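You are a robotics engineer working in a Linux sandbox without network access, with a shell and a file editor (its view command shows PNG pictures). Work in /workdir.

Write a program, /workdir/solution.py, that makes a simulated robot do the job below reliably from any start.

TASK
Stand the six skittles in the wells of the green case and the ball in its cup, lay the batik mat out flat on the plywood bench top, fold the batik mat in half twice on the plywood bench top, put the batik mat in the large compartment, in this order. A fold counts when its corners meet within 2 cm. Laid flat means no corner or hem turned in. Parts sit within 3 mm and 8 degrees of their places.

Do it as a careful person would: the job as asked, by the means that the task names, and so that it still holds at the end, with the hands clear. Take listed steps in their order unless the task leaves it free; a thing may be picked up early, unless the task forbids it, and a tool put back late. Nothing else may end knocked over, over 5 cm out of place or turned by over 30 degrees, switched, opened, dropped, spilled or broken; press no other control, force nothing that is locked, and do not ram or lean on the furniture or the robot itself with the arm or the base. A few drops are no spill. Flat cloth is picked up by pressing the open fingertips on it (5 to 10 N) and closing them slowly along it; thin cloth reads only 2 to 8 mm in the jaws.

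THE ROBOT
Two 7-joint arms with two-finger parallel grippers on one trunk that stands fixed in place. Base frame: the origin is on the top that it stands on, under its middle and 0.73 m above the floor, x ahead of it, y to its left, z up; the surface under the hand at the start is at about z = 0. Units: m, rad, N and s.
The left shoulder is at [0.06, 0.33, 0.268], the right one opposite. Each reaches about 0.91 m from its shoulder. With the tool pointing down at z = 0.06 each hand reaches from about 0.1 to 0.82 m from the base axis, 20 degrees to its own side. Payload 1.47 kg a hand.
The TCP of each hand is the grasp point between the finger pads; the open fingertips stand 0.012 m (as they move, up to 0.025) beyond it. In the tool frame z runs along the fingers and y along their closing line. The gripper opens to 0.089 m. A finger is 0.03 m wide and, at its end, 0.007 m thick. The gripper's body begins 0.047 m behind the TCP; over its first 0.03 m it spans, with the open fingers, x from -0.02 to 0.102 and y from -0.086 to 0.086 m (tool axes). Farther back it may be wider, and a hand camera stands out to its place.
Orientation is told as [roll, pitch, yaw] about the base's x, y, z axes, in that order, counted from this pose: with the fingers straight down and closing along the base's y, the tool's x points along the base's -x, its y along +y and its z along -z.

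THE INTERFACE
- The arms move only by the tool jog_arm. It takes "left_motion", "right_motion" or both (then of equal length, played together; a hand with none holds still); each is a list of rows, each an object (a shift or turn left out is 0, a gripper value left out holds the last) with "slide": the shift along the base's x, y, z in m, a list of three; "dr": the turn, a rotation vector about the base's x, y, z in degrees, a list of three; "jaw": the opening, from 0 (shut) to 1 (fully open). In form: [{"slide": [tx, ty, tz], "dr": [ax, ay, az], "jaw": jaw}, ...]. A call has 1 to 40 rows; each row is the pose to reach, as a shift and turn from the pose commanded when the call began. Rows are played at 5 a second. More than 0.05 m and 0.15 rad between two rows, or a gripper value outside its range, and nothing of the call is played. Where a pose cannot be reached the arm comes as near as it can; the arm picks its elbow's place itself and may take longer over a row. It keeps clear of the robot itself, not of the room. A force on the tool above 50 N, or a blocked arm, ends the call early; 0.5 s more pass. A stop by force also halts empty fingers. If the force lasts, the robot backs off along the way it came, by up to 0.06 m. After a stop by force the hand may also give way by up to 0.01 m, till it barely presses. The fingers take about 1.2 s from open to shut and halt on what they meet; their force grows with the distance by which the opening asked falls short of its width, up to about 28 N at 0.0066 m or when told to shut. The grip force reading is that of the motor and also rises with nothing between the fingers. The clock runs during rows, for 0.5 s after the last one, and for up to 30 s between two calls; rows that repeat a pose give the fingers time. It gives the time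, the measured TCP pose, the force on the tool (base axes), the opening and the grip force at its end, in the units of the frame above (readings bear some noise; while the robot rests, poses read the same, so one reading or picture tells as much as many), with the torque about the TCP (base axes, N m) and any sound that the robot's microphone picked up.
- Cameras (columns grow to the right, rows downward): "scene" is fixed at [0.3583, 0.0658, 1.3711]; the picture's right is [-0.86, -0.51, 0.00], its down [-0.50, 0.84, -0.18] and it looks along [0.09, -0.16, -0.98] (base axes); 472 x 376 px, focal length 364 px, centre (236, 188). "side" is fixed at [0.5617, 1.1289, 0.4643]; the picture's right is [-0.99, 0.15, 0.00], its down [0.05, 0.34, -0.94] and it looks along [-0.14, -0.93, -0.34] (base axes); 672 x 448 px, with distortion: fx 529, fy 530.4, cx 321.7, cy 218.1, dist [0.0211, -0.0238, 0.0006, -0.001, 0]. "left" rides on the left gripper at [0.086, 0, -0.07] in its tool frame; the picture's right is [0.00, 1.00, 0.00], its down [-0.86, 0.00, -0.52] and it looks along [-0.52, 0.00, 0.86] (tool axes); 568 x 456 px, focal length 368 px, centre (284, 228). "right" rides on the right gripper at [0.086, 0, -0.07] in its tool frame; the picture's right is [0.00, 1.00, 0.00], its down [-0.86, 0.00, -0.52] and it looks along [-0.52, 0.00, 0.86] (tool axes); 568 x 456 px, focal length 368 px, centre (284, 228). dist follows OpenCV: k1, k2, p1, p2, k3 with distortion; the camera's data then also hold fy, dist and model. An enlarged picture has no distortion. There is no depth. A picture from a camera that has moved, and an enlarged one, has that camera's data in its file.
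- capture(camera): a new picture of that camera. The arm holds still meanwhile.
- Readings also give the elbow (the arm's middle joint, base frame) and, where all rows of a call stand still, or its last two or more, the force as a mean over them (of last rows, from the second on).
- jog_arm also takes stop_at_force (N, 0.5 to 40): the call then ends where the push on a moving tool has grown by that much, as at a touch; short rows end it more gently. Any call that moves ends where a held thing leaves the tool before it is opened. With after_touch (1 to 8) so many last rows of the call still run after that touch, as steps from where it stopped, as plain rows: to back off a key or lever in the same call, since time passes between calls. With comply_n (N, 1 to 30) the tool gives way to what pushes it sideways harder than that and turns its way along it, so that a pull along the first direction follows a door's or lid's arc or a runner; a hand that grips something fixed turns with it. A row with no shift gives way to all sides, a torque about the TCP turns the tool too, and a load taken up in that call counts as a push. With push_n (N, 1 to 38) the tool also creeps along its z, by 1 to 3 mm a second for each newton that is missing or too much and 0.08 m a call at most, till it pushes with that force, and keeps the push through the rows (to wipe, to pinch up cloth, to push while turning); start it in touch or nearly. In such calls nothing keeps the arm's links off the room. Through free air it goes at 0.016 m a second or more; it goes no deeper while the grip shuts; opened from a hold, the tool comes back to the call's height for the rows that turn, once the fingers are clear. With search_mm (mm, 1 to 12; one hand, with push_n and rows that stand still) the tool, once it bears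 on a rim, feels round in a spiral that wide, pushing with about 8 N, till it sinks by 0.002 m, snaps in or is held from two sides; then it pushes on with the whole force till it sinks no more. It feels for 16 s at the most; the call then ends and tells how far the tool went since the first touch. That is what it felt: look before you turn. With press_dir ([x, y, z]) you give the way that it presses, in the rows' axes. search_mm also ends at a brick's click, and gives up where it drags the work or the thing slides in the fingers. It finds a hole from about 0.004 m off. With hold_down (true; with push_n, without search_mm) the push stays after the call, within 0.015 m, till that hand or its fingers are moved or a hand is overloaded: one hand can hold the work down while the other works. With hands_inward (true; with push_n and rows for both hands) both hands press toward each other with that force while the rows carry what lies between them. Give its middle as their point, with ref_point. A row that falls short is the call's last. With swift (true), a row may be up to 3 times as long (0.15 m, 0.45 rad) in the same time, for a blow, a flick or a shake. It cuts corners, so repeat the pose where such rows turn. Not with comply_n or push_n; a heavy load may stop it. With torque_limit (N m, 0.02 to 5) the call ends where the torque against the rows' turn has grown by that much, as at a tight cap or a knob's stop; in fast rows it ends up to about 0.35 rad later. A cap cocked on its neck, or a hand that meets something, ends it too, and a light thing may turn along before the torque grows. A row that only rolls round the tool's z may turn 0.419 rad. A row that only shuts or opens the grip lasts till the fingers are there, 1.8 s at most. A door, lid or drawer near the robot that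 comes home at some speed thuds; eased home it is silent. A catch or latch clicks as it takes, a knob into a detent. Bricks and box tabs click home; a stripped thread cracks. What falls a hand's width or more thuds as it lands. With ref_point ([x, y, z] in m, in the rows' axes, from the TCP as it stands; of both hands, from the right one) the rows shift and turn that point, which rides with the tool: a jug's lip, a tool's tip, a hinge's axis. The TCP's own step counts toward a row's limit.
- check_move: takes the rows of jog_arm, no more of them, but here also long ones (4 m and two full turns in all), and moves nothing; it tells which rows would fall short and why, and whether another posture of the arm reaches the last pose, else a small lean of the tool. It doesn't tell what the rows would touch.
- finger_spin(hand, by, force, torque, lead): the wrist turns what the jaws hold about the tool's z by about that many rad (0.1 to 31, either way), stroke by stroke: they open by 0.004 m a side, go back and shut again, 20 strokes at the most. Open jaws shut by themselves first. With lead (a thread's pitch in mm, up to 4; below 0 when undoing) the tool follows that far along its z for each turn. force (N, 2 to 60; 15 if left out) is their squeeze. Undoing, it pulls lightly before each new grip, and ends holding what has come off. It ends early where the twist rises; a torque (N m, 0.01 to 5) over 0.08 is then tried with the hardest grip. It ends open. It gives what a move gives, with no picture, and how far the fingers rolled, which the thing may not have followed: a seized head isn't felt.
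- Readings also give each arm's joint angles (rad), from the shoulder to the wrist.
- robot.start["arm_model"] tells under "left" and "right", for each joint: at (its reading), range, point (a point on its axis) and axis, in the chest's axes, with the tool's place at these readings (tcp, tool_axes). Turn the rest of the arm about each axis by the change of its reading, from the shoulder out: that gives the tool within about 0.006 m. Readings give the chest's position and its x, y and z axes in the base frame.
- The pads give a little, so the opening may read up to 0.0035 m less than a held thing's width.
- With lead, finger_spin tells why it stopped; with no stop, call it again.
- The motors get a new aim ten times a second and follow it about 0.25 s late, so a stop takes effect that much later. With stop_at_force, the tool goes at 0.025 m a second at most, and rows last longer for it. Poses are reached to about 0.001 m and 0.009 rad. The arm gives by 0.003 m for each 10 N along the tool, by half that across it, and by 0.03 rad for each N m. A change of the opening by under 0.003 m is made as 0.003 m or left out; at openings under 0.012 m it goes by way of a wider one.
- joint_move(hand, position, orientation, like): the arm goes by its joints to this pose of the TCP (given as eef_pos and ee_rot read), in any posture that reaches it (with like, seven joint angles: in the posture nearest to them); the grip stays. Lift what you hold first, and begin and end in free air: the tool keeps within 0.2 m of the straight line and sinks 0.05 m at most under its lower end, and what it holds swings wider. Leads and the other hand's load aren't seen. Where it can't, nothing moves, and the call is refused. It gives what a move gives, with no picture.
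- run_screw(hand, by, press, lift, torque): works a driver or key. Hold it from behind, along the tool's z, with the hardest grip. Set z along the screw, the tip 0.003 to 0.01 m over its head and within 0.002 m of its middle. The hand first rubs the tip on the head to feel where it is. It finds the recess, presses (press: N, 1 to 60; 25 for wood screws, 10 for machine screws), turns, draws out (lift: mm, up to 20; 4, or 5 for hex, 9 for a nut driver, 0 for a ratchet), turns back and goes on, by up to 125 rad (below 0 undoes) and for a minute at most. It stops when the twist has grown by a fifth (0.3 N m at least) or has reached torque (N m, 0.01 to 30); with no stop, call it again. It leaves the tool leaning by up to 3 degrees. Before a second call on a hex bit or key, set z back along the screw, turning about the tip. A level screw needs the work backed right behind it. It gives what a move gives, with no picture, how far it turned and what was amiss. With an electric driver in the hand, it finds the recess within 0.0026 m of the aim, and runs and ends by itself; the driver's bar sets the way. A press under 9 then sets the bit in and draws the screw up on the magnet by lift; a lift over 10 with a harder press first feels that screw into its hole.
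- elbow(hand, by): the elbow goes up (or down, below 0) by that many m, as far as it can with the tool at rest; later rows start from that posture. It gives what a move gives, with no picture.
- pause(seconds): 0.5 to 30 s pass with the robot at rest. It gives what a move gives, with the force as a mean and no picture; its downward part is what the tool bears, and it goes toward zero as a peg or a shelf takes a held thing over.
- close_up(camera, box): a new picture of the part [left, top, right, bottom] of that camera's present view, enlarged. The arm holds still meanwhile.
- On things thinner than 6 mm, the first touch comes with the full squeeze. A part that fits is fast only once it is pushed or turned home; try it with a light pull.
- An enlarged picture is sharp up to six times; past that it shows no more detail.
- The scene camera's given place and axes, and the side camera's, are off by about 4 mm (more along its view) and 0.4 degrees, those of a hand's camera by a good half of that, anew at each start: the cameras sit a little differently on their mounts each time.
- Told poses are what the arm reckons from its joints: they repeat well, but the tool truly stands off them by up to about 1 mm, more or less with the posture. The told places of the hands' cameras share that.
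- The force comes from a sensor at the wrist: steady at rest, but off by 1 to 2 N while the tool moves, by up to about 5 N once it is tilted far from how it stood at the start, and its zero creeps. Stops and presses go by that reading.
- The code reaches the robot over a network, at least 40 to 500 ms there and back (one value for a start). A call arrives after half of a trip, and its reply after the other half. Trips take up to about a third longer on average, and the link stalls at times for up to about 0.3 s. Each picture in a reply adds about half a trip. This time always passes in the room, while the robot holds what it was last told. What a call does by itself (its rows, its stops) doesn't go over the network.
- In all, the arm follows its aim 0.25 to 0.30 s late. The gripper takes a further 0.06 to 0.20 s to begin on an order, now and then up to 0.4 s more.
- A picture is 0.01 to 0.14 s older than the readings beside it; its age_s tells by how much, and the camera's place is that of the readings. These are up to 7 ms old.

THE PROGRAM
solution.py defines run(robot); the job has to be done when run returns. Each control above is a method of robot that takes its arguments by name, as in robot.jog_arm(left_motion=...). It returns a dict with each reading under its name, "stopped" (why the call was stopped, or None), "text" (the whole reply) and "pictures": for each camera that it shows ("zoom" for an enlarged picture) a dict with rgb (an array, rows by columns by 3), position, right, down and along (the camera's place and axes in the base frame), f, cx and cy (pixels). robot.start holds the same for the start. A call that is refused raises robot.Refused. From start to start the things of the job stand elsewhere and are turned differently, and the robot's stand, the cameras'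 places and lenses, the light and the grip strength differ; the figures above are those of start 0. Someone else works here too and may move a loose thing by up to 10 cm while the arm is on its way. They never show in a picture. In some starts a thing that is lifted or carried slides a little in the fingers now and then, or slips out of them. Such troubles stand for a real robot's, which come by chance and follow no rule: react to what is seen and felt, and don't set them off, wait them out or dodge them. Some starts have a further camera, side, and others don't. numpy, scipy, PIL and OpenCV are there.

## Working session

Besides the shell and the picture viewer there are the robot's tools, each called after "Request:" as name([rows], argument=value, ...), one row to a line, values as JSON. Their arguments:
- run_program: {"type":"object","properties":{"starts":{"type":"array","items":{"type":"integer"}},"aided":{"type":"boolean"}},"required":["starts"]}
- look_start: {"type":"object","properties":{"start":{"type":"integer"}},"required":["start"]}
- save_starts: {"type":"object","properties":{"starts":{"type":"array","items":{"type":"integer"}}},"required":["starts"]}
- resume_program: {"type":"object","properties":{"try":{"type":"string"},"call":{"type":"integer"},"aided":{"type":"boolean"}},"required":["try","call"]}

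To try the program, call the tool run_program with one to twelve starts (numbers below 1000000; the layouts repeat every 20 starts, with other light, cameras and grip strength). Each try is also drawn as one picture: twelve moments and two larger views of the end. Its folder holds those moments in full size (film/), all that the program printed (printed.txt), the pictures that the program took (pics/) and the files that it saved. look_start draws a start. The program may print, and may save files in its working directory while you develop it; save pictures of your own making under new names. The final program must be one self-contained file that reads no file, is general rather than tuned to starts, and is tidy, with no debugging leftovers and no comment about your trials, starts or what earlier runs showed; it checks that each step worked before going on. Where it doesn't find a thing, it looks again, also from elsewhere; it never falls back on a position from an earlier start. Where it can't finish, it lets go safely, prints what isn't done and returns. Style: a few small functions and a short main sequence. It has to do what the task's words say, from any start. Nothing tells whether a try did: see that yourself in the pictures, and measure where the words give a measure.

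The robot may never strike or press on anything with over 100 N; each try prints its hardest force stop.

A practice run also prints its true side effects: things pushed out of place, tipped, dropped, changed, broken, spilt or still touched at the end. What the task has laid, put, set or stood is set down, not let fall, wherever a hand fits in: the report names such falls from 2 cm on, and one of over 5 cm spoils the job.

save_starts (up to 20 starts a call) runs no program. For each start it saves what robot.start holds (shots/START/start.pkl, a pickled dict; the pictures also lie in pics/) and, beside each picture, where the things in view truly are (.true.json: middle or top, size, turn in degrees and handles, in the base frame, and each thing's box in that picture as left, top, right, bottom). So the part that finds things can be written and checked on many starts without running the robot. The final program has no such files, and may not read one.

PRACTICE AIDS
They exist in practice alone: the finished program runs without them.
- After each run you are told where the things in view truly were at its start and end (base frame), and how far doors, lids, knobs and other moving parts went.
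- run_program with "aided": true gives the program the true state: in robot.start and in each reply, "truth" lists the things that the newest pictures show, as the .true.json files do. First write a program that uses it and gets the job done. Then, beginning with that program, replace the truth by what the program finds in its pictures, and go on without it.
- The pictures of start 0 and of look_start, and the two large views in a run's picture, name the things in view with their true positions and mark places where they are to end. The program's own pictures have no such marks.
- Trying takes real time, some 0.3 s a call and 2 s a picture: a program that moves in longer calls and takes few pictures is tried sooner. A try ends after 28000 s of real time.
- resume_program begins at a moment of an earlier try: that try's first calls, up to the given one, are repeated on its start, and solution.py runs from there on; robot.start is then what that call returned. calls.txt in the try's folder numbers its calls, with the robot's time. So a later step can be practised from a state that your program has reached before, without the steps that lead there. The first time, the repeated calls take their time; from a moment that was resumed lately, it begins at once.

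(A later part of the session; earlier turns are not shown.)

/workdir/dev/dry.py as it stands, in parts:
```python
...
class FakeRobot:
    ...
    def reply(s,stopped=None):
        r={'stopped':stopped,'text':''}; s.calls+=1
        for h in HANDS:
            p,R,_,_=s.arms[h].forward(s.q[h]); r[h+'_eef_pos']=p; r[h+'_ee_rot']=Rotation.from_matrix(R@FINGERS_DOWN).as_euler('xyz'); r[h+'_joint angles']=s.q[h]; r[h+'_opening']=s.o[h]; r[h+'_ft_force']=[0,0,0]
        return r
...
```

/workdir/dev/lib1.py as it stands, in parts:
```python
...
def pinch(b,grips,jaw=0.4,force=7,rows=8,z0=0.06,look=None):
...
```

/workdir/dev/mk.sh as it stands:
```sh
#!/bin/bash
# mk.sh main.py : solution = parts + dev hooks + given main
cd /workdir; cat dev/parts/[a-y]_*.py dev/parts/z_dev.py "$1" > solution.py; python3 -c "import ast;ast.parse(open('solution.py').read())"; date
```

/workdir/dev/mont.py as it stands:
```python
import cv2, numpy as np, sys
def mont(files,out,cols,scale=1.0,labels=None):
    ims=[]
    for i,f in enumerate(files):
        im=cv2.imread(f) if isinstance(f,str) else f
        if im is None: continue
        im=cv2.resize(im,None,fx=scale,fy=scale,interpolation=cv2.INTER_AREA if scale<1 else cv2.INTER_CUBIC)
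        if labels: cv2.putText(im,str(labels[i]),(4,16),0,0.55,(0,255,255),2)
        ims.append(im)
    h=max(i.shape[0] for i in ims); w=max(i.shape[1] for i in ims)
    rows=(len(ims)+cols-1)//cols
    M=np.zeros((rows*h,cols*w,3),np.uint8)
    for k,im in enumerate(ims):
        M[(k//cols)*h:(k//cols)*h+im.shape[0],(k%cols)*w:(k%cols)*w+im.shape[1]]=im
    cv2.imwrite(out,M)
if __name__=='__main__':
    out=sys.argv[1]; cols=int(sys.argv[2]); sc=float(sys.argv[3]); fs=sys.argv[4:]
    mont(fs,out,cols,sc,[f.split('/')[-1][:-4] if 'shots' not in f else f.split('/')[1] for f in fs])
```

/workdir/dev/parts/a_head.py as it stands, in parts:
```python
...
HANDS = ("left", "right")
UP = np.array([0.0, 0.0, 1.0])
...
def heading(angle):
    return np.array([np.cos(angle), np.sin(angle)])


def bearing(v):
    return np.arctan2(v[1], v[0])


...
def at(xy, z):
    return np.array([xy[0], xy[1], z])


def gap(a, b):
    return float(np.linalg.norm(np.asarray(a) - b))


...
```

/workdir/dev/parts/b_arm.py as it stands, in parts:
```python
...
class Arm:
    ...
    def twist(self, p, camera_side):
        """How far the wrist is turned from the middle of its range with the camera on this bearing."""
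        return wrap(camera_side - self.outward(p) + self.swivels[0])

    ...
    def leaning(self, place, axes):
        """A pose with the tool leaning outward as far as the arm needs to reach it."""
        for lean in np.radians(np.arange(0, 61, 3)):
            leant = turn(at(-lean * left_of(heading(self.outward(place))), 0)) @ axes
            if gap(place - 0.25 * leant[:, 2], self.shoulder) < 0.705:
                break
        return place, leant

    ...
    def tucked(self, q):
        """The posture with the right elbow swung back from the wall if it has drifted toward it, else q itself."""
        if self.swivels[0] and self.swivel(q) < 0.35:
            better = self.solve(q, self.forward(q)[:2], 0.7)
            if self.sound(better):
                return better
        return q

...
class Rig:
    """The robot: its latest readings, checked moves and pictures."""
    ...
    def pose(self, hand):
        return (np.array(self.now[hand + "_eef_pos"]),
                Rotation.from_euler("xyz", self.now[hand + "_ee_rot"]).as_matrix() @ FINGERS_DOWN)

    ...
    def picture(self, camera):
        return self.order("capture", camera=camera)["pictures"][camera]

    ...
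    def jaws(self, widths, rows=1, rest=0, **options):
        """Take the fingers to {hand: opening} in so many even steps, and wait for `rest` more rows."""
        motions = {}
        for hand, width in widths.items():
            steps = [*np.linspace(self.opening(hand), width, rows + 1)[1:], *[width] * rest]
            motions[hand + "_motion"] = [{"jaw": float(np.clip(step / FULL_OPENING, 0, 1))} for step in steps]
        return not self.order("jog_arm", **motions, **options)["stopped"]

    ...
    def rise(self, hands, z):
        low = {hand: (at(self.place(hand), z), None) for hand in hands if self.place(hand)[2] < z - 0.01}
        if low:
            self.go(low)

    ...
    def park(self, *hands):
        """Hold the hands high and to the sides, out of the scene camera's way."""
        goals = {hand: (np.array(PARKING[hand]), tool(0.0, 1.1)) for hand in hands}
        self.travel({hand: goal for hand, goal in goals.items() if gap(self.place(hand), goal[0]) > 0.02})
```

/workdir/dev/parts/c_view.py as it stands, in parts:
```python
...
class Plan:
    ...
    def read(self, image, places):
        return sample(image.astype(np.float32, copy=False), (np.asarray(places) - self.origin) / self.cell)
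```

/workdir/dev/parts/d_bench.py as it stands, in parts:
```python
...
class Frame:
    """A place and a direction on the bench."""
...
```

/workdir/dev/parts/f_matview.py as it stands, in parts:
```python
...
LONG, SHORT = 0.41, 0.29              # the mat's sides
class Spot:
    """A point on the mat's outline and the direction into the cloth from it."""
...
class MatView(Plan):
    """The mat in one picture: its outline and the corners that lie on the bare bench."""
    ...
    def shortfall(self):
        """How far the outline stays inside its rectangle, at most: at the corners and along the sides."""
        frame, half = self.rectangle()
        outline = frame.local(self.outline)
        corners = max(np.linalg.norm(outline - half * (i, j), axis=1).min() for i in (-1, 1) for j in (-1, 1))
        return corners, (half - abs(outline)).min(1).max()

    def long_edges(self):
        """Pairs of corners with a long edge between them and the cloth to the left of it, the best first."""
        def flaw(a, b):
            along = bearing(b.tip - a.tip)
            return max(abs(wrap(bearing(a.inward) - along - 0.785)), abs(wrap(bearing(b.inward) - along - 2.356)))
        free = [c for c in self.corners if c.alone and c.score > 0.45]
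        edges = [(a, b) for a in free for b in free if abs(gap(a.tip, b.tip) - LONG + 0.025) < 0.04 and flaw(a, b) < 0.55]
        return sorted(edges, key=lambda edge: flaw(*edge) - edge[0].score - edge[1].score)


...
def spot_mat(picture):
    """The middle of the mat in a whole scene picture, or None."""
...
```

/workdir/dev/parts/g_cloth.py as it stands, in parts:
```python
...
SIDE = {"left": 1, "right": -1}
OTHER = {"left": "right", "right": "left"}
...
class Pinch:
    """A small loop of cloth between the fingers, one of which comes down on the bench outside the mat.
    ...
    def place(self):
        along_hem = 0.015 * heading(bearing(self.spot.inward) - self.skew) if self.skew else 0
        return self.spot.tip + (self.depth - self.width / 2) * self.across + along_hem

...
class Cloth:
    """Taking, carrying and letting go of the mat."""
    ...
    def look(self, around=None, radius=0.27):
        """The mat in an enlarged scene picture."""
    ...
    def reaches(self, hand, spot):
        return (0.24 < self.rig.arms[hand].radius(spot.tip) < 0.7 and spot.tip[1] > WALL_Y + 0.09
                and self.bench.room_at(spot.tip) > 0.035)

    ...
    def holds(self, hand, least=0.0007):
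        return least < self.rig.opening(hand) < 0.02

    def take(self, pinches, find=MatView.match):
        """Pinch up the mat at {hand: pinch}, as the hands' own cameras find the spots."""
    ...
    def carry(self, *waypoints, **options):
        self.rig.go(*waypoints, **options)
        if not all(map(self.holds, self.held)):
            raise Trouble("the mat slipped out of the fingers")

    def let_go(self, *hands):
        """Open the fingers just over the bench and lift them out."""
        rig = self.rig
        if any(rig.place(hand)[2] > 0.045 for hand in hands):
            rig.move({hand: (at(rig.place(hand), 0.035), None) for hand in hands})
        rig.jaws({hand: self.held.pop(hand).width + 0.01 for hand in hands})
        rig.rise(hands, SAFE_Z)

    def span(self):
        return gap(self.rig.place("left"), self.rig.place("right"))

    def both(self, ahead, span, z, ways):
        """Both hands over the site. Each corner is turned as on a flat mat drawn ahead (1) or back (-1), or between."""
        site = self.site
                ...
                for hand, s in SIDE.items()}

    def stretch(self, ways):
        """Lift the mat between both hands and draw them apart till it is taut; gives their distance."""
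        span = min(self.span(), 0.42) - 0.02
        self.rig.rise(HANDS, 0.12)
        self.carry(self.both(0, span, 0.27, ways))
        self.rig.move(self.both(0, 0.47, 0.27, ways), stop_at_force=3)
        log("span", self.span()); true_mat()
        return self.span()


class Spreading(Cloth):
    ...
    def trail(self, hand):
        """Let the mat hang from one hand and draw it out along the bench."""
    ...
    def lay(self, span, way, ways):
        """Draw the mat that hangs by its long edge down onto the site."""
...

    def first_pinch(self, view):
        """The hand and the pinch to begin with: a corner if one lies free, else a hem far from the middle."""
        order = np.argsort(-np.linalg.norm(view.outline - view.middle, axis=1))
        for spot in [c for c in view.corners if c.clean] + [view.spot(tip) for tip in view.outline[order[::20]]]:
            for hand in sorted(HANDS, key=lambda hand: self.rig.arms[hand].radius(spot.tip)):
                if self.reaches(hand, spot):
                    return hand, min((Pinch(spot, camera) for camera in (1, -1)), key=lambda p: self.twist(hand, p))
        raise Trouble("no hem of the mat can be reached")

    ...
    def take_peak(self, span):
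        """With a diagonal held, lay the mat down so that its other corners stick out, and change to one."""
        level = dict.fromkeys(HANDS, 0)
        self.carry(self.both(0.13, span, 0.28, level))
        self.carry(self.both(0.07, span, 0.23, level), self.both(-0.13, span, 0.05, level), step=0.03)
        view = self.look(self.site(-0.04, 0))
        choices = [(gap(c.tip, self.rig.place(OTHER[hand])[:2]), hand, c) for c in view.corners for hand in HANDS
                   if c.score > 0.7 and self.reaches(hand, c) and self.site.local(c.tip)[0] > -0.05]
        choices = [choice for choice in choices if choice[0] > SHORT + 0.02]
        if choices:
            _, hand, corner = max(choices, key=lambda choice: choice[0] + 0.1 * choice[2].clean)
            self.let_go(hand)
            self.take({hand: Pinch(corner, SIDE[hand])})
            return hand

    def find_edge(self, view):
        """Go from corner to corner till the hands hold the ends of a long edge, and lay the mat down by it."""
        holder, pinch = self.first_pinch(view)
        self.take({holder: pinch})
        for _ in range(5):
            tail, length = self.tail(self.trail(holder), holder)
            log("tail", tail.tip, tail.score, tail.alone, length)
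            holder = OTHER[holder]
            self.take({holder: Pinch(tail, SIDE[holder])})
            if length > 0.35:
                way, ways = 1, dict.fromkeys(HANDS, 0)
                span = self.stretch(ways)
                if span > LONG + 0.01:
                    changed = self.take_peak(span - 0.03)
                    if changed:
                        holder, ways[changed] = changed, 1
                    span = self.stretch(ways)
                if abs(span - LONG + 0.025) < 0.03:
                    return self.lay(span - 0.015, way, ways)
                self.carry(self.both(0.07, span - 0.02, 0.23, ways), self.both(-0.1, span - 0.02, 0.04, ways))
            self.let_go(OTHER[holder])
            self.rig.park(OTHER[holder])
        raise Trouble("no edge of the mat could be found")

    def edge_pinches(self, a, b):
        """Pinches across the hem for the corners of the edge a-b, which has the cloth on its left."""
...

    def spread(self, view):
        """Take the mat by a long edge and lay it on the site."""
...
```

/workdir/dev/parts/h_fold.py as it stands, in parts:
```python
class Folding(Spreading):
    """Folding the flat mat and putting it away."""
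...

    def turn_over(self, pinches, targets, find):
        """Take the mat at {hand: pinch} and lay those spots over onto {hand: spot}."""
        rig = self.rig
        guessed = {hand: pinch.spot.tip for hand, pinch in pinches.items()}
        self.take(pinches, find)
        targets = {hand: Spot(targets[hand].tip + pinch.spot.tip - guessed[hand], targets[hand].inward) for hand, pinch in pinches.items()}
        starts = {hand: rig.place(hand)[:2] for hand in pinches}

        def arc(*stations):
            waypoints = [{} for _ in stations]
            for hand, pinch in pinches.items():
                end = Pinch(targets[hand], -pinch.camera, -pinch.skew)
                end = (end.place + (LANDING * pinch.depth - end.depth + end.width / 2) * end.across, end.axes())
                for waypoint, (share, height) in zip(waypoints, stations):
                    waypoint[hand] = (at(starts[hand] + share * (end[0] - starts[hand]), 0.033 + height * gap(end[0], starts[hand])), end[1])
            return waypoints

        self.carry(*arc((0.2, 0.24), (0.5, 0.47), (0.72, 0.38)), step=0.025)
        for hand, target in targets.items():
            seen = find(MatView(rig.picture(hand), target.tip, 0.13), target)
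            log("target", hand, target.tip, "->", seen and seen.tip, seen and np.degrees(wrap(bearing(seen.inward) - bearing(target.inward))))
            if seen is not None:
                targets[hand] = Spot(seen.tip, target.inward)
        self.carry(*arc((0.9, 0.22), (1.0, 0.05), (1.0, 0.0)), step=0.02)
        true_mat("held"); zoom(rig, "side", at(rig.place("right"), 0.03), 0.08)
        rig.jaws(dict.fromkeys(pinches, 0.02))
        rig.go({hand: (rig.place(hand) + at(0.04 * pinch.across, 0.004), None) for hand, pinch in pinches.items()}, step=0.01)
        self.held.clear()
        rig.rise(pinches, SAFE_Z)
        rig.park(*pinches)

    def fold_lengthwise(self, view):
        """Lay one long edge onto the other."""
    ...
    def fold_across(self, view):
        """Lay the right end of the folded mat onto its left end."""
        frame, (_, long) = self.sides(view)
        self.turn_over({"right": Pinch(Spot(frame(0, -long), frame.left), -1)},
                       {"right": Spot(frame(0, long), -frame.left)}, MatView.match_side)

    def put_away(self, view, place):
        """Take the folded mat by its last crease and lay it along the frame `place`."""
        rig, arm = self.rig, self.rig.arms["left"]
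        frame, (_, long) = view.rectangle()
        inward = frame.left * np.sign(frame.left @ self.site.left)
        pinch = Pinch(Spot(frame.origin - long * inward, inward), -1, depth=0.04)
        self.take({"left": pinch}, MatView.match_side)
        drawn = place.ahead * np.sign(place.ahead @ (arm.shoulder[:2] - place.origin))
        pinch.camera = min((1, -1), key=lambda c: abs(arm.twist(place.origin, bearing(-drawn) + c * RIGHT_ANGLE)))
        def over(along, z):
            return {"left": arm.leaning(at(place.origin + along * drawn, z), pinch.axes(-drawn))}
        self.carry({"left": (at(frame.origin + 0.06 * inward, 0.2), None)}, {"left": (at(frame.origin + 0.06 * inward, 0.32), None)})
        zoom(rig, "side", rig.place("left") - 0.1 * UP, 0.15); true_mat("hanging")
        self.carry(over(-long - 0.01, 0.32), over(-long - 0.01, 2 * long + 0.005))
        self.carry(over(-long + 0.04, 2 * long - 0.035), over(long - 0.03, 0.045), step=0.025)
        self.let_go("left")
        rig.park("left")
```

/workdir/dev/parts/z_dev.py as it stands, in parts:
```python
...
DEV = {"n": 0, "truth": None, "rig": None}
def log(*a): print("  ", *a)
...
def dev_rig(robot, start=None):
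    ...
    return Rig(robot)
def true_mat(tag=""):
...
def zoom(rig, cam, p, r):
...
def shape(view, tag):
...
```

View /workdir/dev/m1.png

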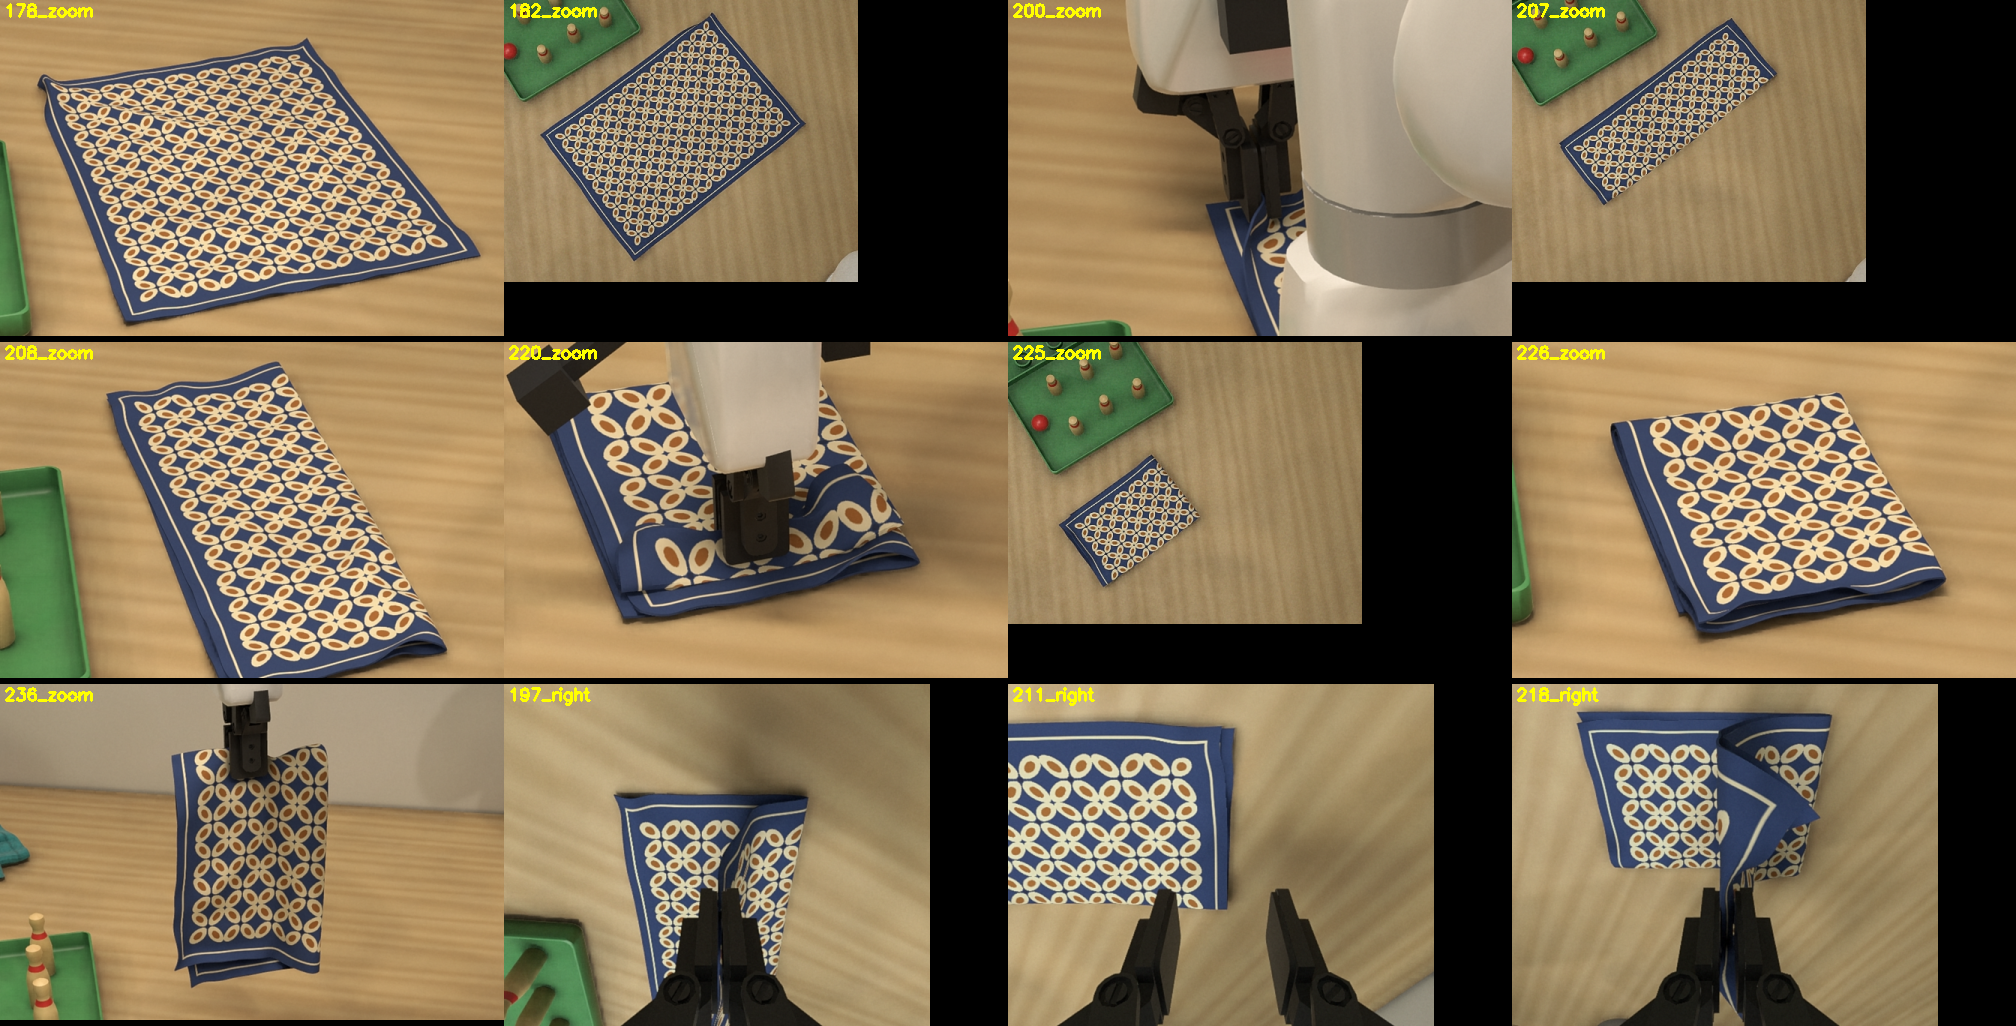

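```bash
cd /workdir && python3 - <<'E'
p='/workdir/dev/parts/h_fold.py'; s=open(p).read()
s=s.replace("def turn_over(self, pinches, targets, find):","def turn_over(self, pinches, targets, find, low=0.033, sweep=0.04):")
s=s.replace("0.033 + height","low + height").replace("at(0.04 * pinch.across, 0.004)","at(sweep * pinch.across, 0.004)")
s=s.replace('''true_mat("held"); zoom(rig, "side", at(rig.place("right"), 0.03), 0.08)''','''true_mat("held"); rig.picture("right")''')
s=s.replace('''frame.left), -1)},
                       {"right": Spot(frame(0, long), -frame.left)}, MatView.match_side)''','''frame.left), -1, depth=(0.026, 0.026, 0.034)[DEV["start"] % 3])},
                       {"right": Spot(frame(0, long), -frame.left)}, MatView.match_side, 0.042, (0.04, 0.001, 0.04)[DEV["start"] % 3])''')
s=s.replace('''        zoom(rig, "side", rig.place("left") - 0.1 * UP, 0.15); true_mat("hanging")\n''','')
open(p,'w').write(s)
p='/workdir/dev/parts/g_cloth.py'; s=open(p).read()
s=s.replace('''    def first_pinch(self''','''    def set_down(self):
        """After a mishap: draw out on the bench what the hands still hold, and take them away."""
        rig = self.rig
        for hand in [hand for hand in self.held if not self.holds(hand)]:
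            del self.held[hand]
            rig.jaws({hand: 0.05})
            rig.park(hand)
        if len(self.held) == 2:
            self.put_down(min(self.span(), 0.35), dict.fromkeys(HANDS, 0))
        elif self.held:
            self.trail(*self.held)
        if self.held:
            self.let_go(*self.held)
        rig.park(*HANDS)

    def put_down(self, span, ways):
        """Lay the mat down from both hands, its lower end pointing away from the robot."""
        self.rig.rise(HANDS, 0.12)
        self.carry(self.both(0.13, span, 0.28, ways))
        self.carry(self.both(0.07, span, 0.23, ways), self.both(-0.13, span, 0.045, ways), step=0.03)

    def first_pinch(self''')
s=s.replace('''        level = dict.fromkeys(HANDS, 0)
        self.carry(self.both(0.13, span, 0.28, level))
        self.carry(self.both(0.07, span, 0.23, level), self.both(-0.13, span, 0.05, level), step=0.03)
''','''        self.put_down(span, dict.fromkeys(HANDS, 0))
''')
s=s.replace("self.carry(self.both(0.07, span - 0.02, 0.23, ways), self.both(-0.1, span - 0.02, 0.04, ways))","self.put_down(span - 0.03, ways)")
s=s.replace("if span > LONG + 0.01:","if span > LONG + 0.005:").replace("self.both(0, 0.47, 0.27, ways)","self.both(0, 0.48, 0.27, ways)")
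s=s.replace("if abs(span - LONG + 0.025) < 0.03:","if abs(span - LONG + 0.03) < 0.035:")
open(p,'w').write(s)
p='/workdir/dev/parts/f_matview.py'; s=open(p).read()
s=s.replace('''    def long_edges(self):''','''    def lies_flat(self):
        corners, sides = self.shortfall()
        return self.area > 0.96 * LONG * SHORT and corners < 0.015 and sides < 0.015

    def long_edges(self):''')
open(p,'w').write(s)
E
cat > dev/main_cloth.py <<'E'
def work(robot):
    rig = dev_rig(robot)
    rig.park("right", "left"); mat = Folding(rig); notes = []
    while rig.now["clock"] < 400 and len(notes) < 9:
        try:
            view = mat.look(radius=0.27 if notes else 0.2); shape(view, "look")
            if not view.lies_flat():
                notes.append("E" if any(mat.edge_pinches(*e) for e in view.long_edges()) else "S"); mat.spread(view); continue
            notes.append(f"flat@{rig.now['clock']:.0f}")
            for fold in (mat.fold_lengthwise, mat.fold_across):
                fold(view); view = mat.look(view.middle); shape(view, "fold"); c = true_mat()
                notes.append(str(np.sort([gap(a, b) for a in c for b in c])[4::2].round(3)[[1, 5][len(notes) > 0 and fold == mat.fold_across]]))
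            break
        except Trouble as t:
            log("Trouble", t); notes.append("T:" + str(t)[:60])
            try: mat.set_down()
            except Trouble as t: log("Trouble", t); notes.append("TT:" + str(t)[:60]); break
    return " ".join(notes)
E
dev/mk.sh dev/main_cloth.py; cat dev/dry.py; cat dev/dry1.py
```

```text
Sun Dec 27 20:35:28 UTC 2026
"""kinematic dry run: python3 dry.py"""
from devlib import *
class Refused(Exception): pass
class FakeRobot:
    Refused=Refused
    def __init__(s,n):
        s.start=start(n); s.arms={h:Arm(s.start,h) for h in HANDS}; s.q={h:np.array(s.start[h+'_joint angles']) for h in HANDS}; s.o={h:0.0888 for h in HANDS}; s.t=0; s.calls=0; s.worst=9; s.limit=None; s.swings=0
    def reply(s,stopped=None):
        r={'stopped':stopped,'text':''}; s.calls+=1
        for h in HANDS:
            p,R,_,_=s.arms[h].forward(s.q[h]); r[h+'_eef_pos']=p; r[h+'_ee_rot']=Rotation.from_matrix(R@FINGERS_DOWN).as_euler('xyz'); r[h+'_joint angles']=s.q[h]; r[h+'_opening']=s.o[h]; r[h+'_ft_force']=[0,0,0]
        return r
    def jog_arm(s,left_motion=None,right_motion=None,**k):
        ms={h:m for h,m in zip(HANDS,(left_motion,right_motion)) if m}; p0={h:s.arms[h].forward(s.q[h])[:2] for h in ms}; n=len(next(iter(ms.values()))); assert n<=40
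        s.t+=0.7
        for i in range(n):
            for h,m in ms.items():
                row=m[i]; pose=(p0[h][0]+row.get('slide',np.zeros(3)),turn(np.radians(row.get('dr',np.zeros(3))))@p0[h][1])
                q=s.arms[h].solve(s.q[h],pose); assert q is not None,'unreachable row'; s.q[h]=q; s.worst=min(s.worst,s.arms[h].clearance(q))
                if 'jaw' in row: s.o[h]=max(0.0025,row['jaw']*0.0888)
            s.t+=0.2
            if 'stop_at_force' in k and len(ms)==2 and gap(*[s.arms[h].forward(s.q[h])[0] for h in HANDS])>s.limit: return s.reply('force')
        return s.reply()
    def joint_move(s,hand,position,orientation,like):
        s.t+=1+abs(np.array(like)-s.q[hand]).max(); s.q[hand]=np.array(like); s.swings+=1; return s.reply()
    def capture(s,camera): return {'pictures':{camera:s.start['pictures']['scene']}}
    def close_up(s,camera,box): return {'pictures':{'zoom':s.start['pictures']['scene']}}
from dry import *
import devlib, traceback, time
class V:
    def __init__(s,*a): pass
    def match(s,spot): return spot
devlib.MatView=V; devlib.show=lambda *a:None; devlib.true_mat=lambda *a:None; devlib.log=lambda *a:None
rng=np.random.default_rng(0)
for n in range(20):
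    t0=time.time(); r=FakeRobot(n); rig=Rig(r); stage='park'
    try:
        rig.park('right','left'); m=MatWork(rig); m.look=lambda *a,**k:None; f=m.site
        c=spot_mat(rig.scene); a=rng.uniform(0,6.28); sp=Spot(c+0.09*heading(a),-heading(a))
        h=[h for h in HANDS if m.reaches(h,sp)] or ['left']; h=h[0]; stage='take1'
        if not m.reaches(h,sp): sp=Spot(c,heading(a))
        m.take({h:sp})
        for k in range(2):
            stage=f'trail{k}'+h; m.trail(h); L=m.lanes[h]; h=OTHER[h]; stage=f'tail{k}'+h
            m.take({h:Spot(L(rng.uniform(-.05,.05),SIDE[h]*0.18),heading(bearing(-SIDE[h]*L.left)+rng.uniform(-.8,.8)))})
            if k==0: m.let_go(OTHER[h]); rig.park(OTHER[h])
        stage='stretch'; r.limit=0.44; s=m.stretch(m.way(h)); stage='lay diag'; m.carry(m.both(0.13,0.43,0.28,0),m.both(-0.13,0.43,0.06,0))
        h=HANDS[n%2]; stage='peak'+h; m.let_go(h); m.take({h:Spot(f(0.07,SIDE[h]*0.09),-f.ahead)})
        stage='stretch2'; r.limit=0.37; w=m.way(h); assert w==1; m.stretch(w); stage='lay'; m.lay(0.36,w); m.let_go(*HANDS); rig.park(*HANDS)
        stage='take far'; m.take({h:Spot(f(-0.13,SIDE[h]*0.2),f.ahead-SIDE[h]*f.left) for h in HANDS}); stage='stretch3'; m.stretch(-1); stage='lay3'; m.lay(0.36,-1); m.let_go(*HANDS); rig.park(*HANDS)
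        print(n,'ok',f.origin,round(np.degrees(bearing(f.ahead))),'t',round(r.t),'calls',r.calls,'swings',r.swings,'worst',round(r.worst,3),'cpu',round(time.time()-t0,1))
    except Trouble as e: print(n,stage,e,r.q['right'].round(1),r.q['left'].round(1),f.origin,round(np.degrees(bearing(f.ahead))))
```

```bash
cd /workdir && python3 - <<'E'
p='/workdir/dev/dry.py'; s=open(p).read()
s=s.replace("    def capture(s","""    def elbow(s,hand,by): s.q[hand]=s.arms[hand].tucked(s.q[hand]); s.t+=1.5; s.tucks=getattr(s,'tucks',0)+1; return s.reply()
    def capture(s""")
open(p,'w').write(s)
E
cat > dev/dry1.py <<'E'
from dry import *
import devlib, traceback, time
class V:
    def __init__(s,*a): s.f=a[0]; s.half=a[1]
    def match(s,spot): return spot
    def match_side(s,spot): return spot
    def rectangle(s): return s.f, np.array(s.half)
    def spot(s,tip): return Spot(tip,(1,0),rng.uniform())
devlib.MatView=V; devlib.show=lambda *a:None; devlib.true_mat=lambda *a:None; devlib.log=lambda *a:None; devlib.DEV={'start':0}
Cloth.take.__defaults__=(V.match,)
rng=np.random.default_rng(int(sys.argv[1]))
for n in range(int(sys.argv[1])%2,20,2):
    t0=time.time(); r=FakeRobot(n); rig=Rig(r); stage='park'
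    try:
        rig.park('right','left'); m=Folding(rig); m.look=lambda *a,**k:None; f=m.site; Z=dict.fromkeys(HANDS,0)
        c=spot_mat(rig.scene); a=rng.uniform(0,6.28); sp=Spot(c+0.09*heading(a),-heading(a))
        h=[h for h in HANDS if m.reaches(h,sp)] or ['left']; h=h[0]; stage='take1'
        if not m.reaches(h,sp): sp=Spot(c,heading(a))
        m.take({h:min((Pinch(sp,c) for c in (1,-1)),key=lambda p:m.twist(h,p))})
        for k in range(2):
            stage=f'trail{k}'+h; m.trail(h); L=m.lanes[h]; h=OTHER[h]; stage=f'tail{k}'+h
            m.take({h:Pinch(Spot(L(rng.uniform(-.05,.05),SIDE[h]*0.18),heading(bearing(-SIDE[h]*L.left)+rng.uniform(-.8,.8))),SIDE[h])})
            if k==0: m.let_go(OTHER[h]); rig.park(OTHER[h])
        stage='stretch'; r.limit=0.44; s=m.stretch(Z); stage='lay diag'; m.put_down(0.44,Z)
        h=HANDS[n//2%2]; stage='peak'+h; m.let_go(h); m.take({h:Pinch(Spot(f(0.07,SIDE[h]*0.09),-f.ahead),SIDE[h])})
        stage='stretch2'; r.limit=0.37; W={**Z,h:1}; m.stretch(W); stage='lay'; m.lay(0.37,1,W); m.let_go(*HANDS); rig.park(*HANDS)
        for way in (-1,1):
            S={h:Spot(f(way*0.145,SIDE[h]*0.2),-way*f.ahead-SIDE[h]*f.left) for h in HANDS}; W=dict.fromkeys(HANDS,way)
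            stage=f'edge{way}'; e=m.edge_pinches(*([S['right'],S['left']][::way])); m.take(e[1]); stage+='stretch'; m.stretch(W); stage+='lay'; m.lay(0.38,way,W); m.let_go(*HANDS); rig.park(*HANDS)
        stage='fold1'; m.fold_lengthwise(V(f,(0.145,0.205))); w=rng.choice([-1,1])
        stage='fold2'; m.fold_across(V(Frame(f(w*0.072,0),f.ahead),(0.073,0.205)))
        t=[t for t in json.load(open(f"/workdir/shots/{n}/pics/000_scene.true.json"))["things"] if "compartment" in t["name"]][0]
        stage='pack'; m.put_away(V(Frame(f(w*0.072,0.1),f.ahead),(0.073,0.103)),Frame(t["top"][:2], heading(np.radians(t["yaw"]))))
        print(n,'ok',f.origin,round(np.degrees(bearing(f.ahead))),'t',round(r.t),'calls',r.calls,'swings',r.swings,'tucks',getattr(r,'tucks',0),'worst',round(r.worst,3),'cpu',round(time.time()-t0,1))
    except Exception as e: print(n,stage,repr(e)[:90],r.q['right'].round(1),r.q['left'].round(1),f.origin,round(np.degrees(bearing(f.ahead))))
E
python3 - <<'E'
p='/workdir/dev/parts/b_arm.py'; s=open(p).read()
s=s.replace('''        low = {hand: (at(self.place(hand), z), None) for hand in hands if self.place(hand)[2] < z - 0.01}
''','''        low = {hand: self.arms[hand].leaning(at(self.place(hand), z), self.pose(hand)[1])
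               for hand in hands if self.place(hand)[2] < z - 0.01}
''')
open(p,'w').write(s)
E
cd dev; export OMP_NUM_THREADS=1; (python3 dry1.py 0 > /tmp/a.txt 2>&1 & python3 dry1.py 1 > /tmp/b.txt 2>&1; wait); sort -n /tmp/a.txt /tmp/b.txt
```

```text
0 ok [ 0.44 -0.05] 25 t 239 calls 129 swings 25 tucks 6 worst 0.019 cpu 2.5
1 ok [ 0.41 -0.11] 60 t 242 calls 129 swings 25 tucks 5 worst 0.022 cpu 2.5
2 ok [ 0.43 -0.06] 25 t 237 calls 128 swings 25 tucks 5 worst 0.01 cpu 2.7
3 ok [ 0.42 -0.08] 25 t 238 calls 130 swings 26 tucks 5 worst 0.013 cpu 2.5
4 ok [ 0.4  -0.09] 25 t 240 calls 131 swings 26 tucks 5 worst 0.0 cpu 2.7
5 ok [ 0.42 -0.07] 30 t 239 calls 128 swings 25 tucks 5 worst 0.02 cpu 2.6
6 ok [ 0.41 -0.09] 35 t 236 calls 127 swings 25 tucks 5 worst 0.006 cpu 2.6
7 ok [ 0.42 -0.07] 30 t 241 calls 129 swings 26 tucks 5 worst 0.019 cpu 2.8
8 ok [ 0.42 -0.07] 25 t 234 calls 125 swings 25 tucks 5 worst 0.016 cpu 2.7
9 ok [ 0.42 -0.07] 30 t 239 calls 128 swings 25 tucks 5 worst 0.02 cpu 2.6
10 ok [ 0.39 -0.11] 25 t 235 calls 126 swings 25 tucks 4 worst -0.0 cpu 2.6
11 ok [ 0.42 -0.08] 25 t 235 calls 127 swings 25 tucks 4 worst 0.004 cpu 2.8
12 ok [ 0.43 -0.06] 30 t 243 calls 129 swings 25 tucks 6 worst 0.029 cpu 2.6
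13 ok [ 0.41 -0.1 ] 45 t 240 calls 128 swings 25 tucks 4 worst 0.022 cpu 2.6
14 ok [ 0.4 -0.1] 35 t 239 calls 130 swings 25 tucks 6 worst 0.019 cpu 2.7
15 ok [ 0.42 -0.08] 25 t 236 calls 128 swings 26 tucks 4 worst 0.004 cpu 2.7
16 ok [ 0.43 -0.07] 35 t 236 calls 126 swings 26 tucks 3 worst 0.025 cpu 2.7
17 ok [ 0.42 -0.07] 25 t 237 calls 126 swings 26 tucks 4 worst 0.009 cpu 2.6
18 ok [ 0.42 -0.08] 30 t 236 calls 127 swings 25 tucks 5 worst 0.02 cpu 2.7
19 ok [ 0.4 -0.1] 35 t 242 calls 129 swings 25 tucks 6 worst 0.018 cpu 2.7
```

```bash
cd /workdir && dev/mk.sh dev/main_cloth.py
```

```text
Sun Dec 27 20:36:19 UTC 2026
```

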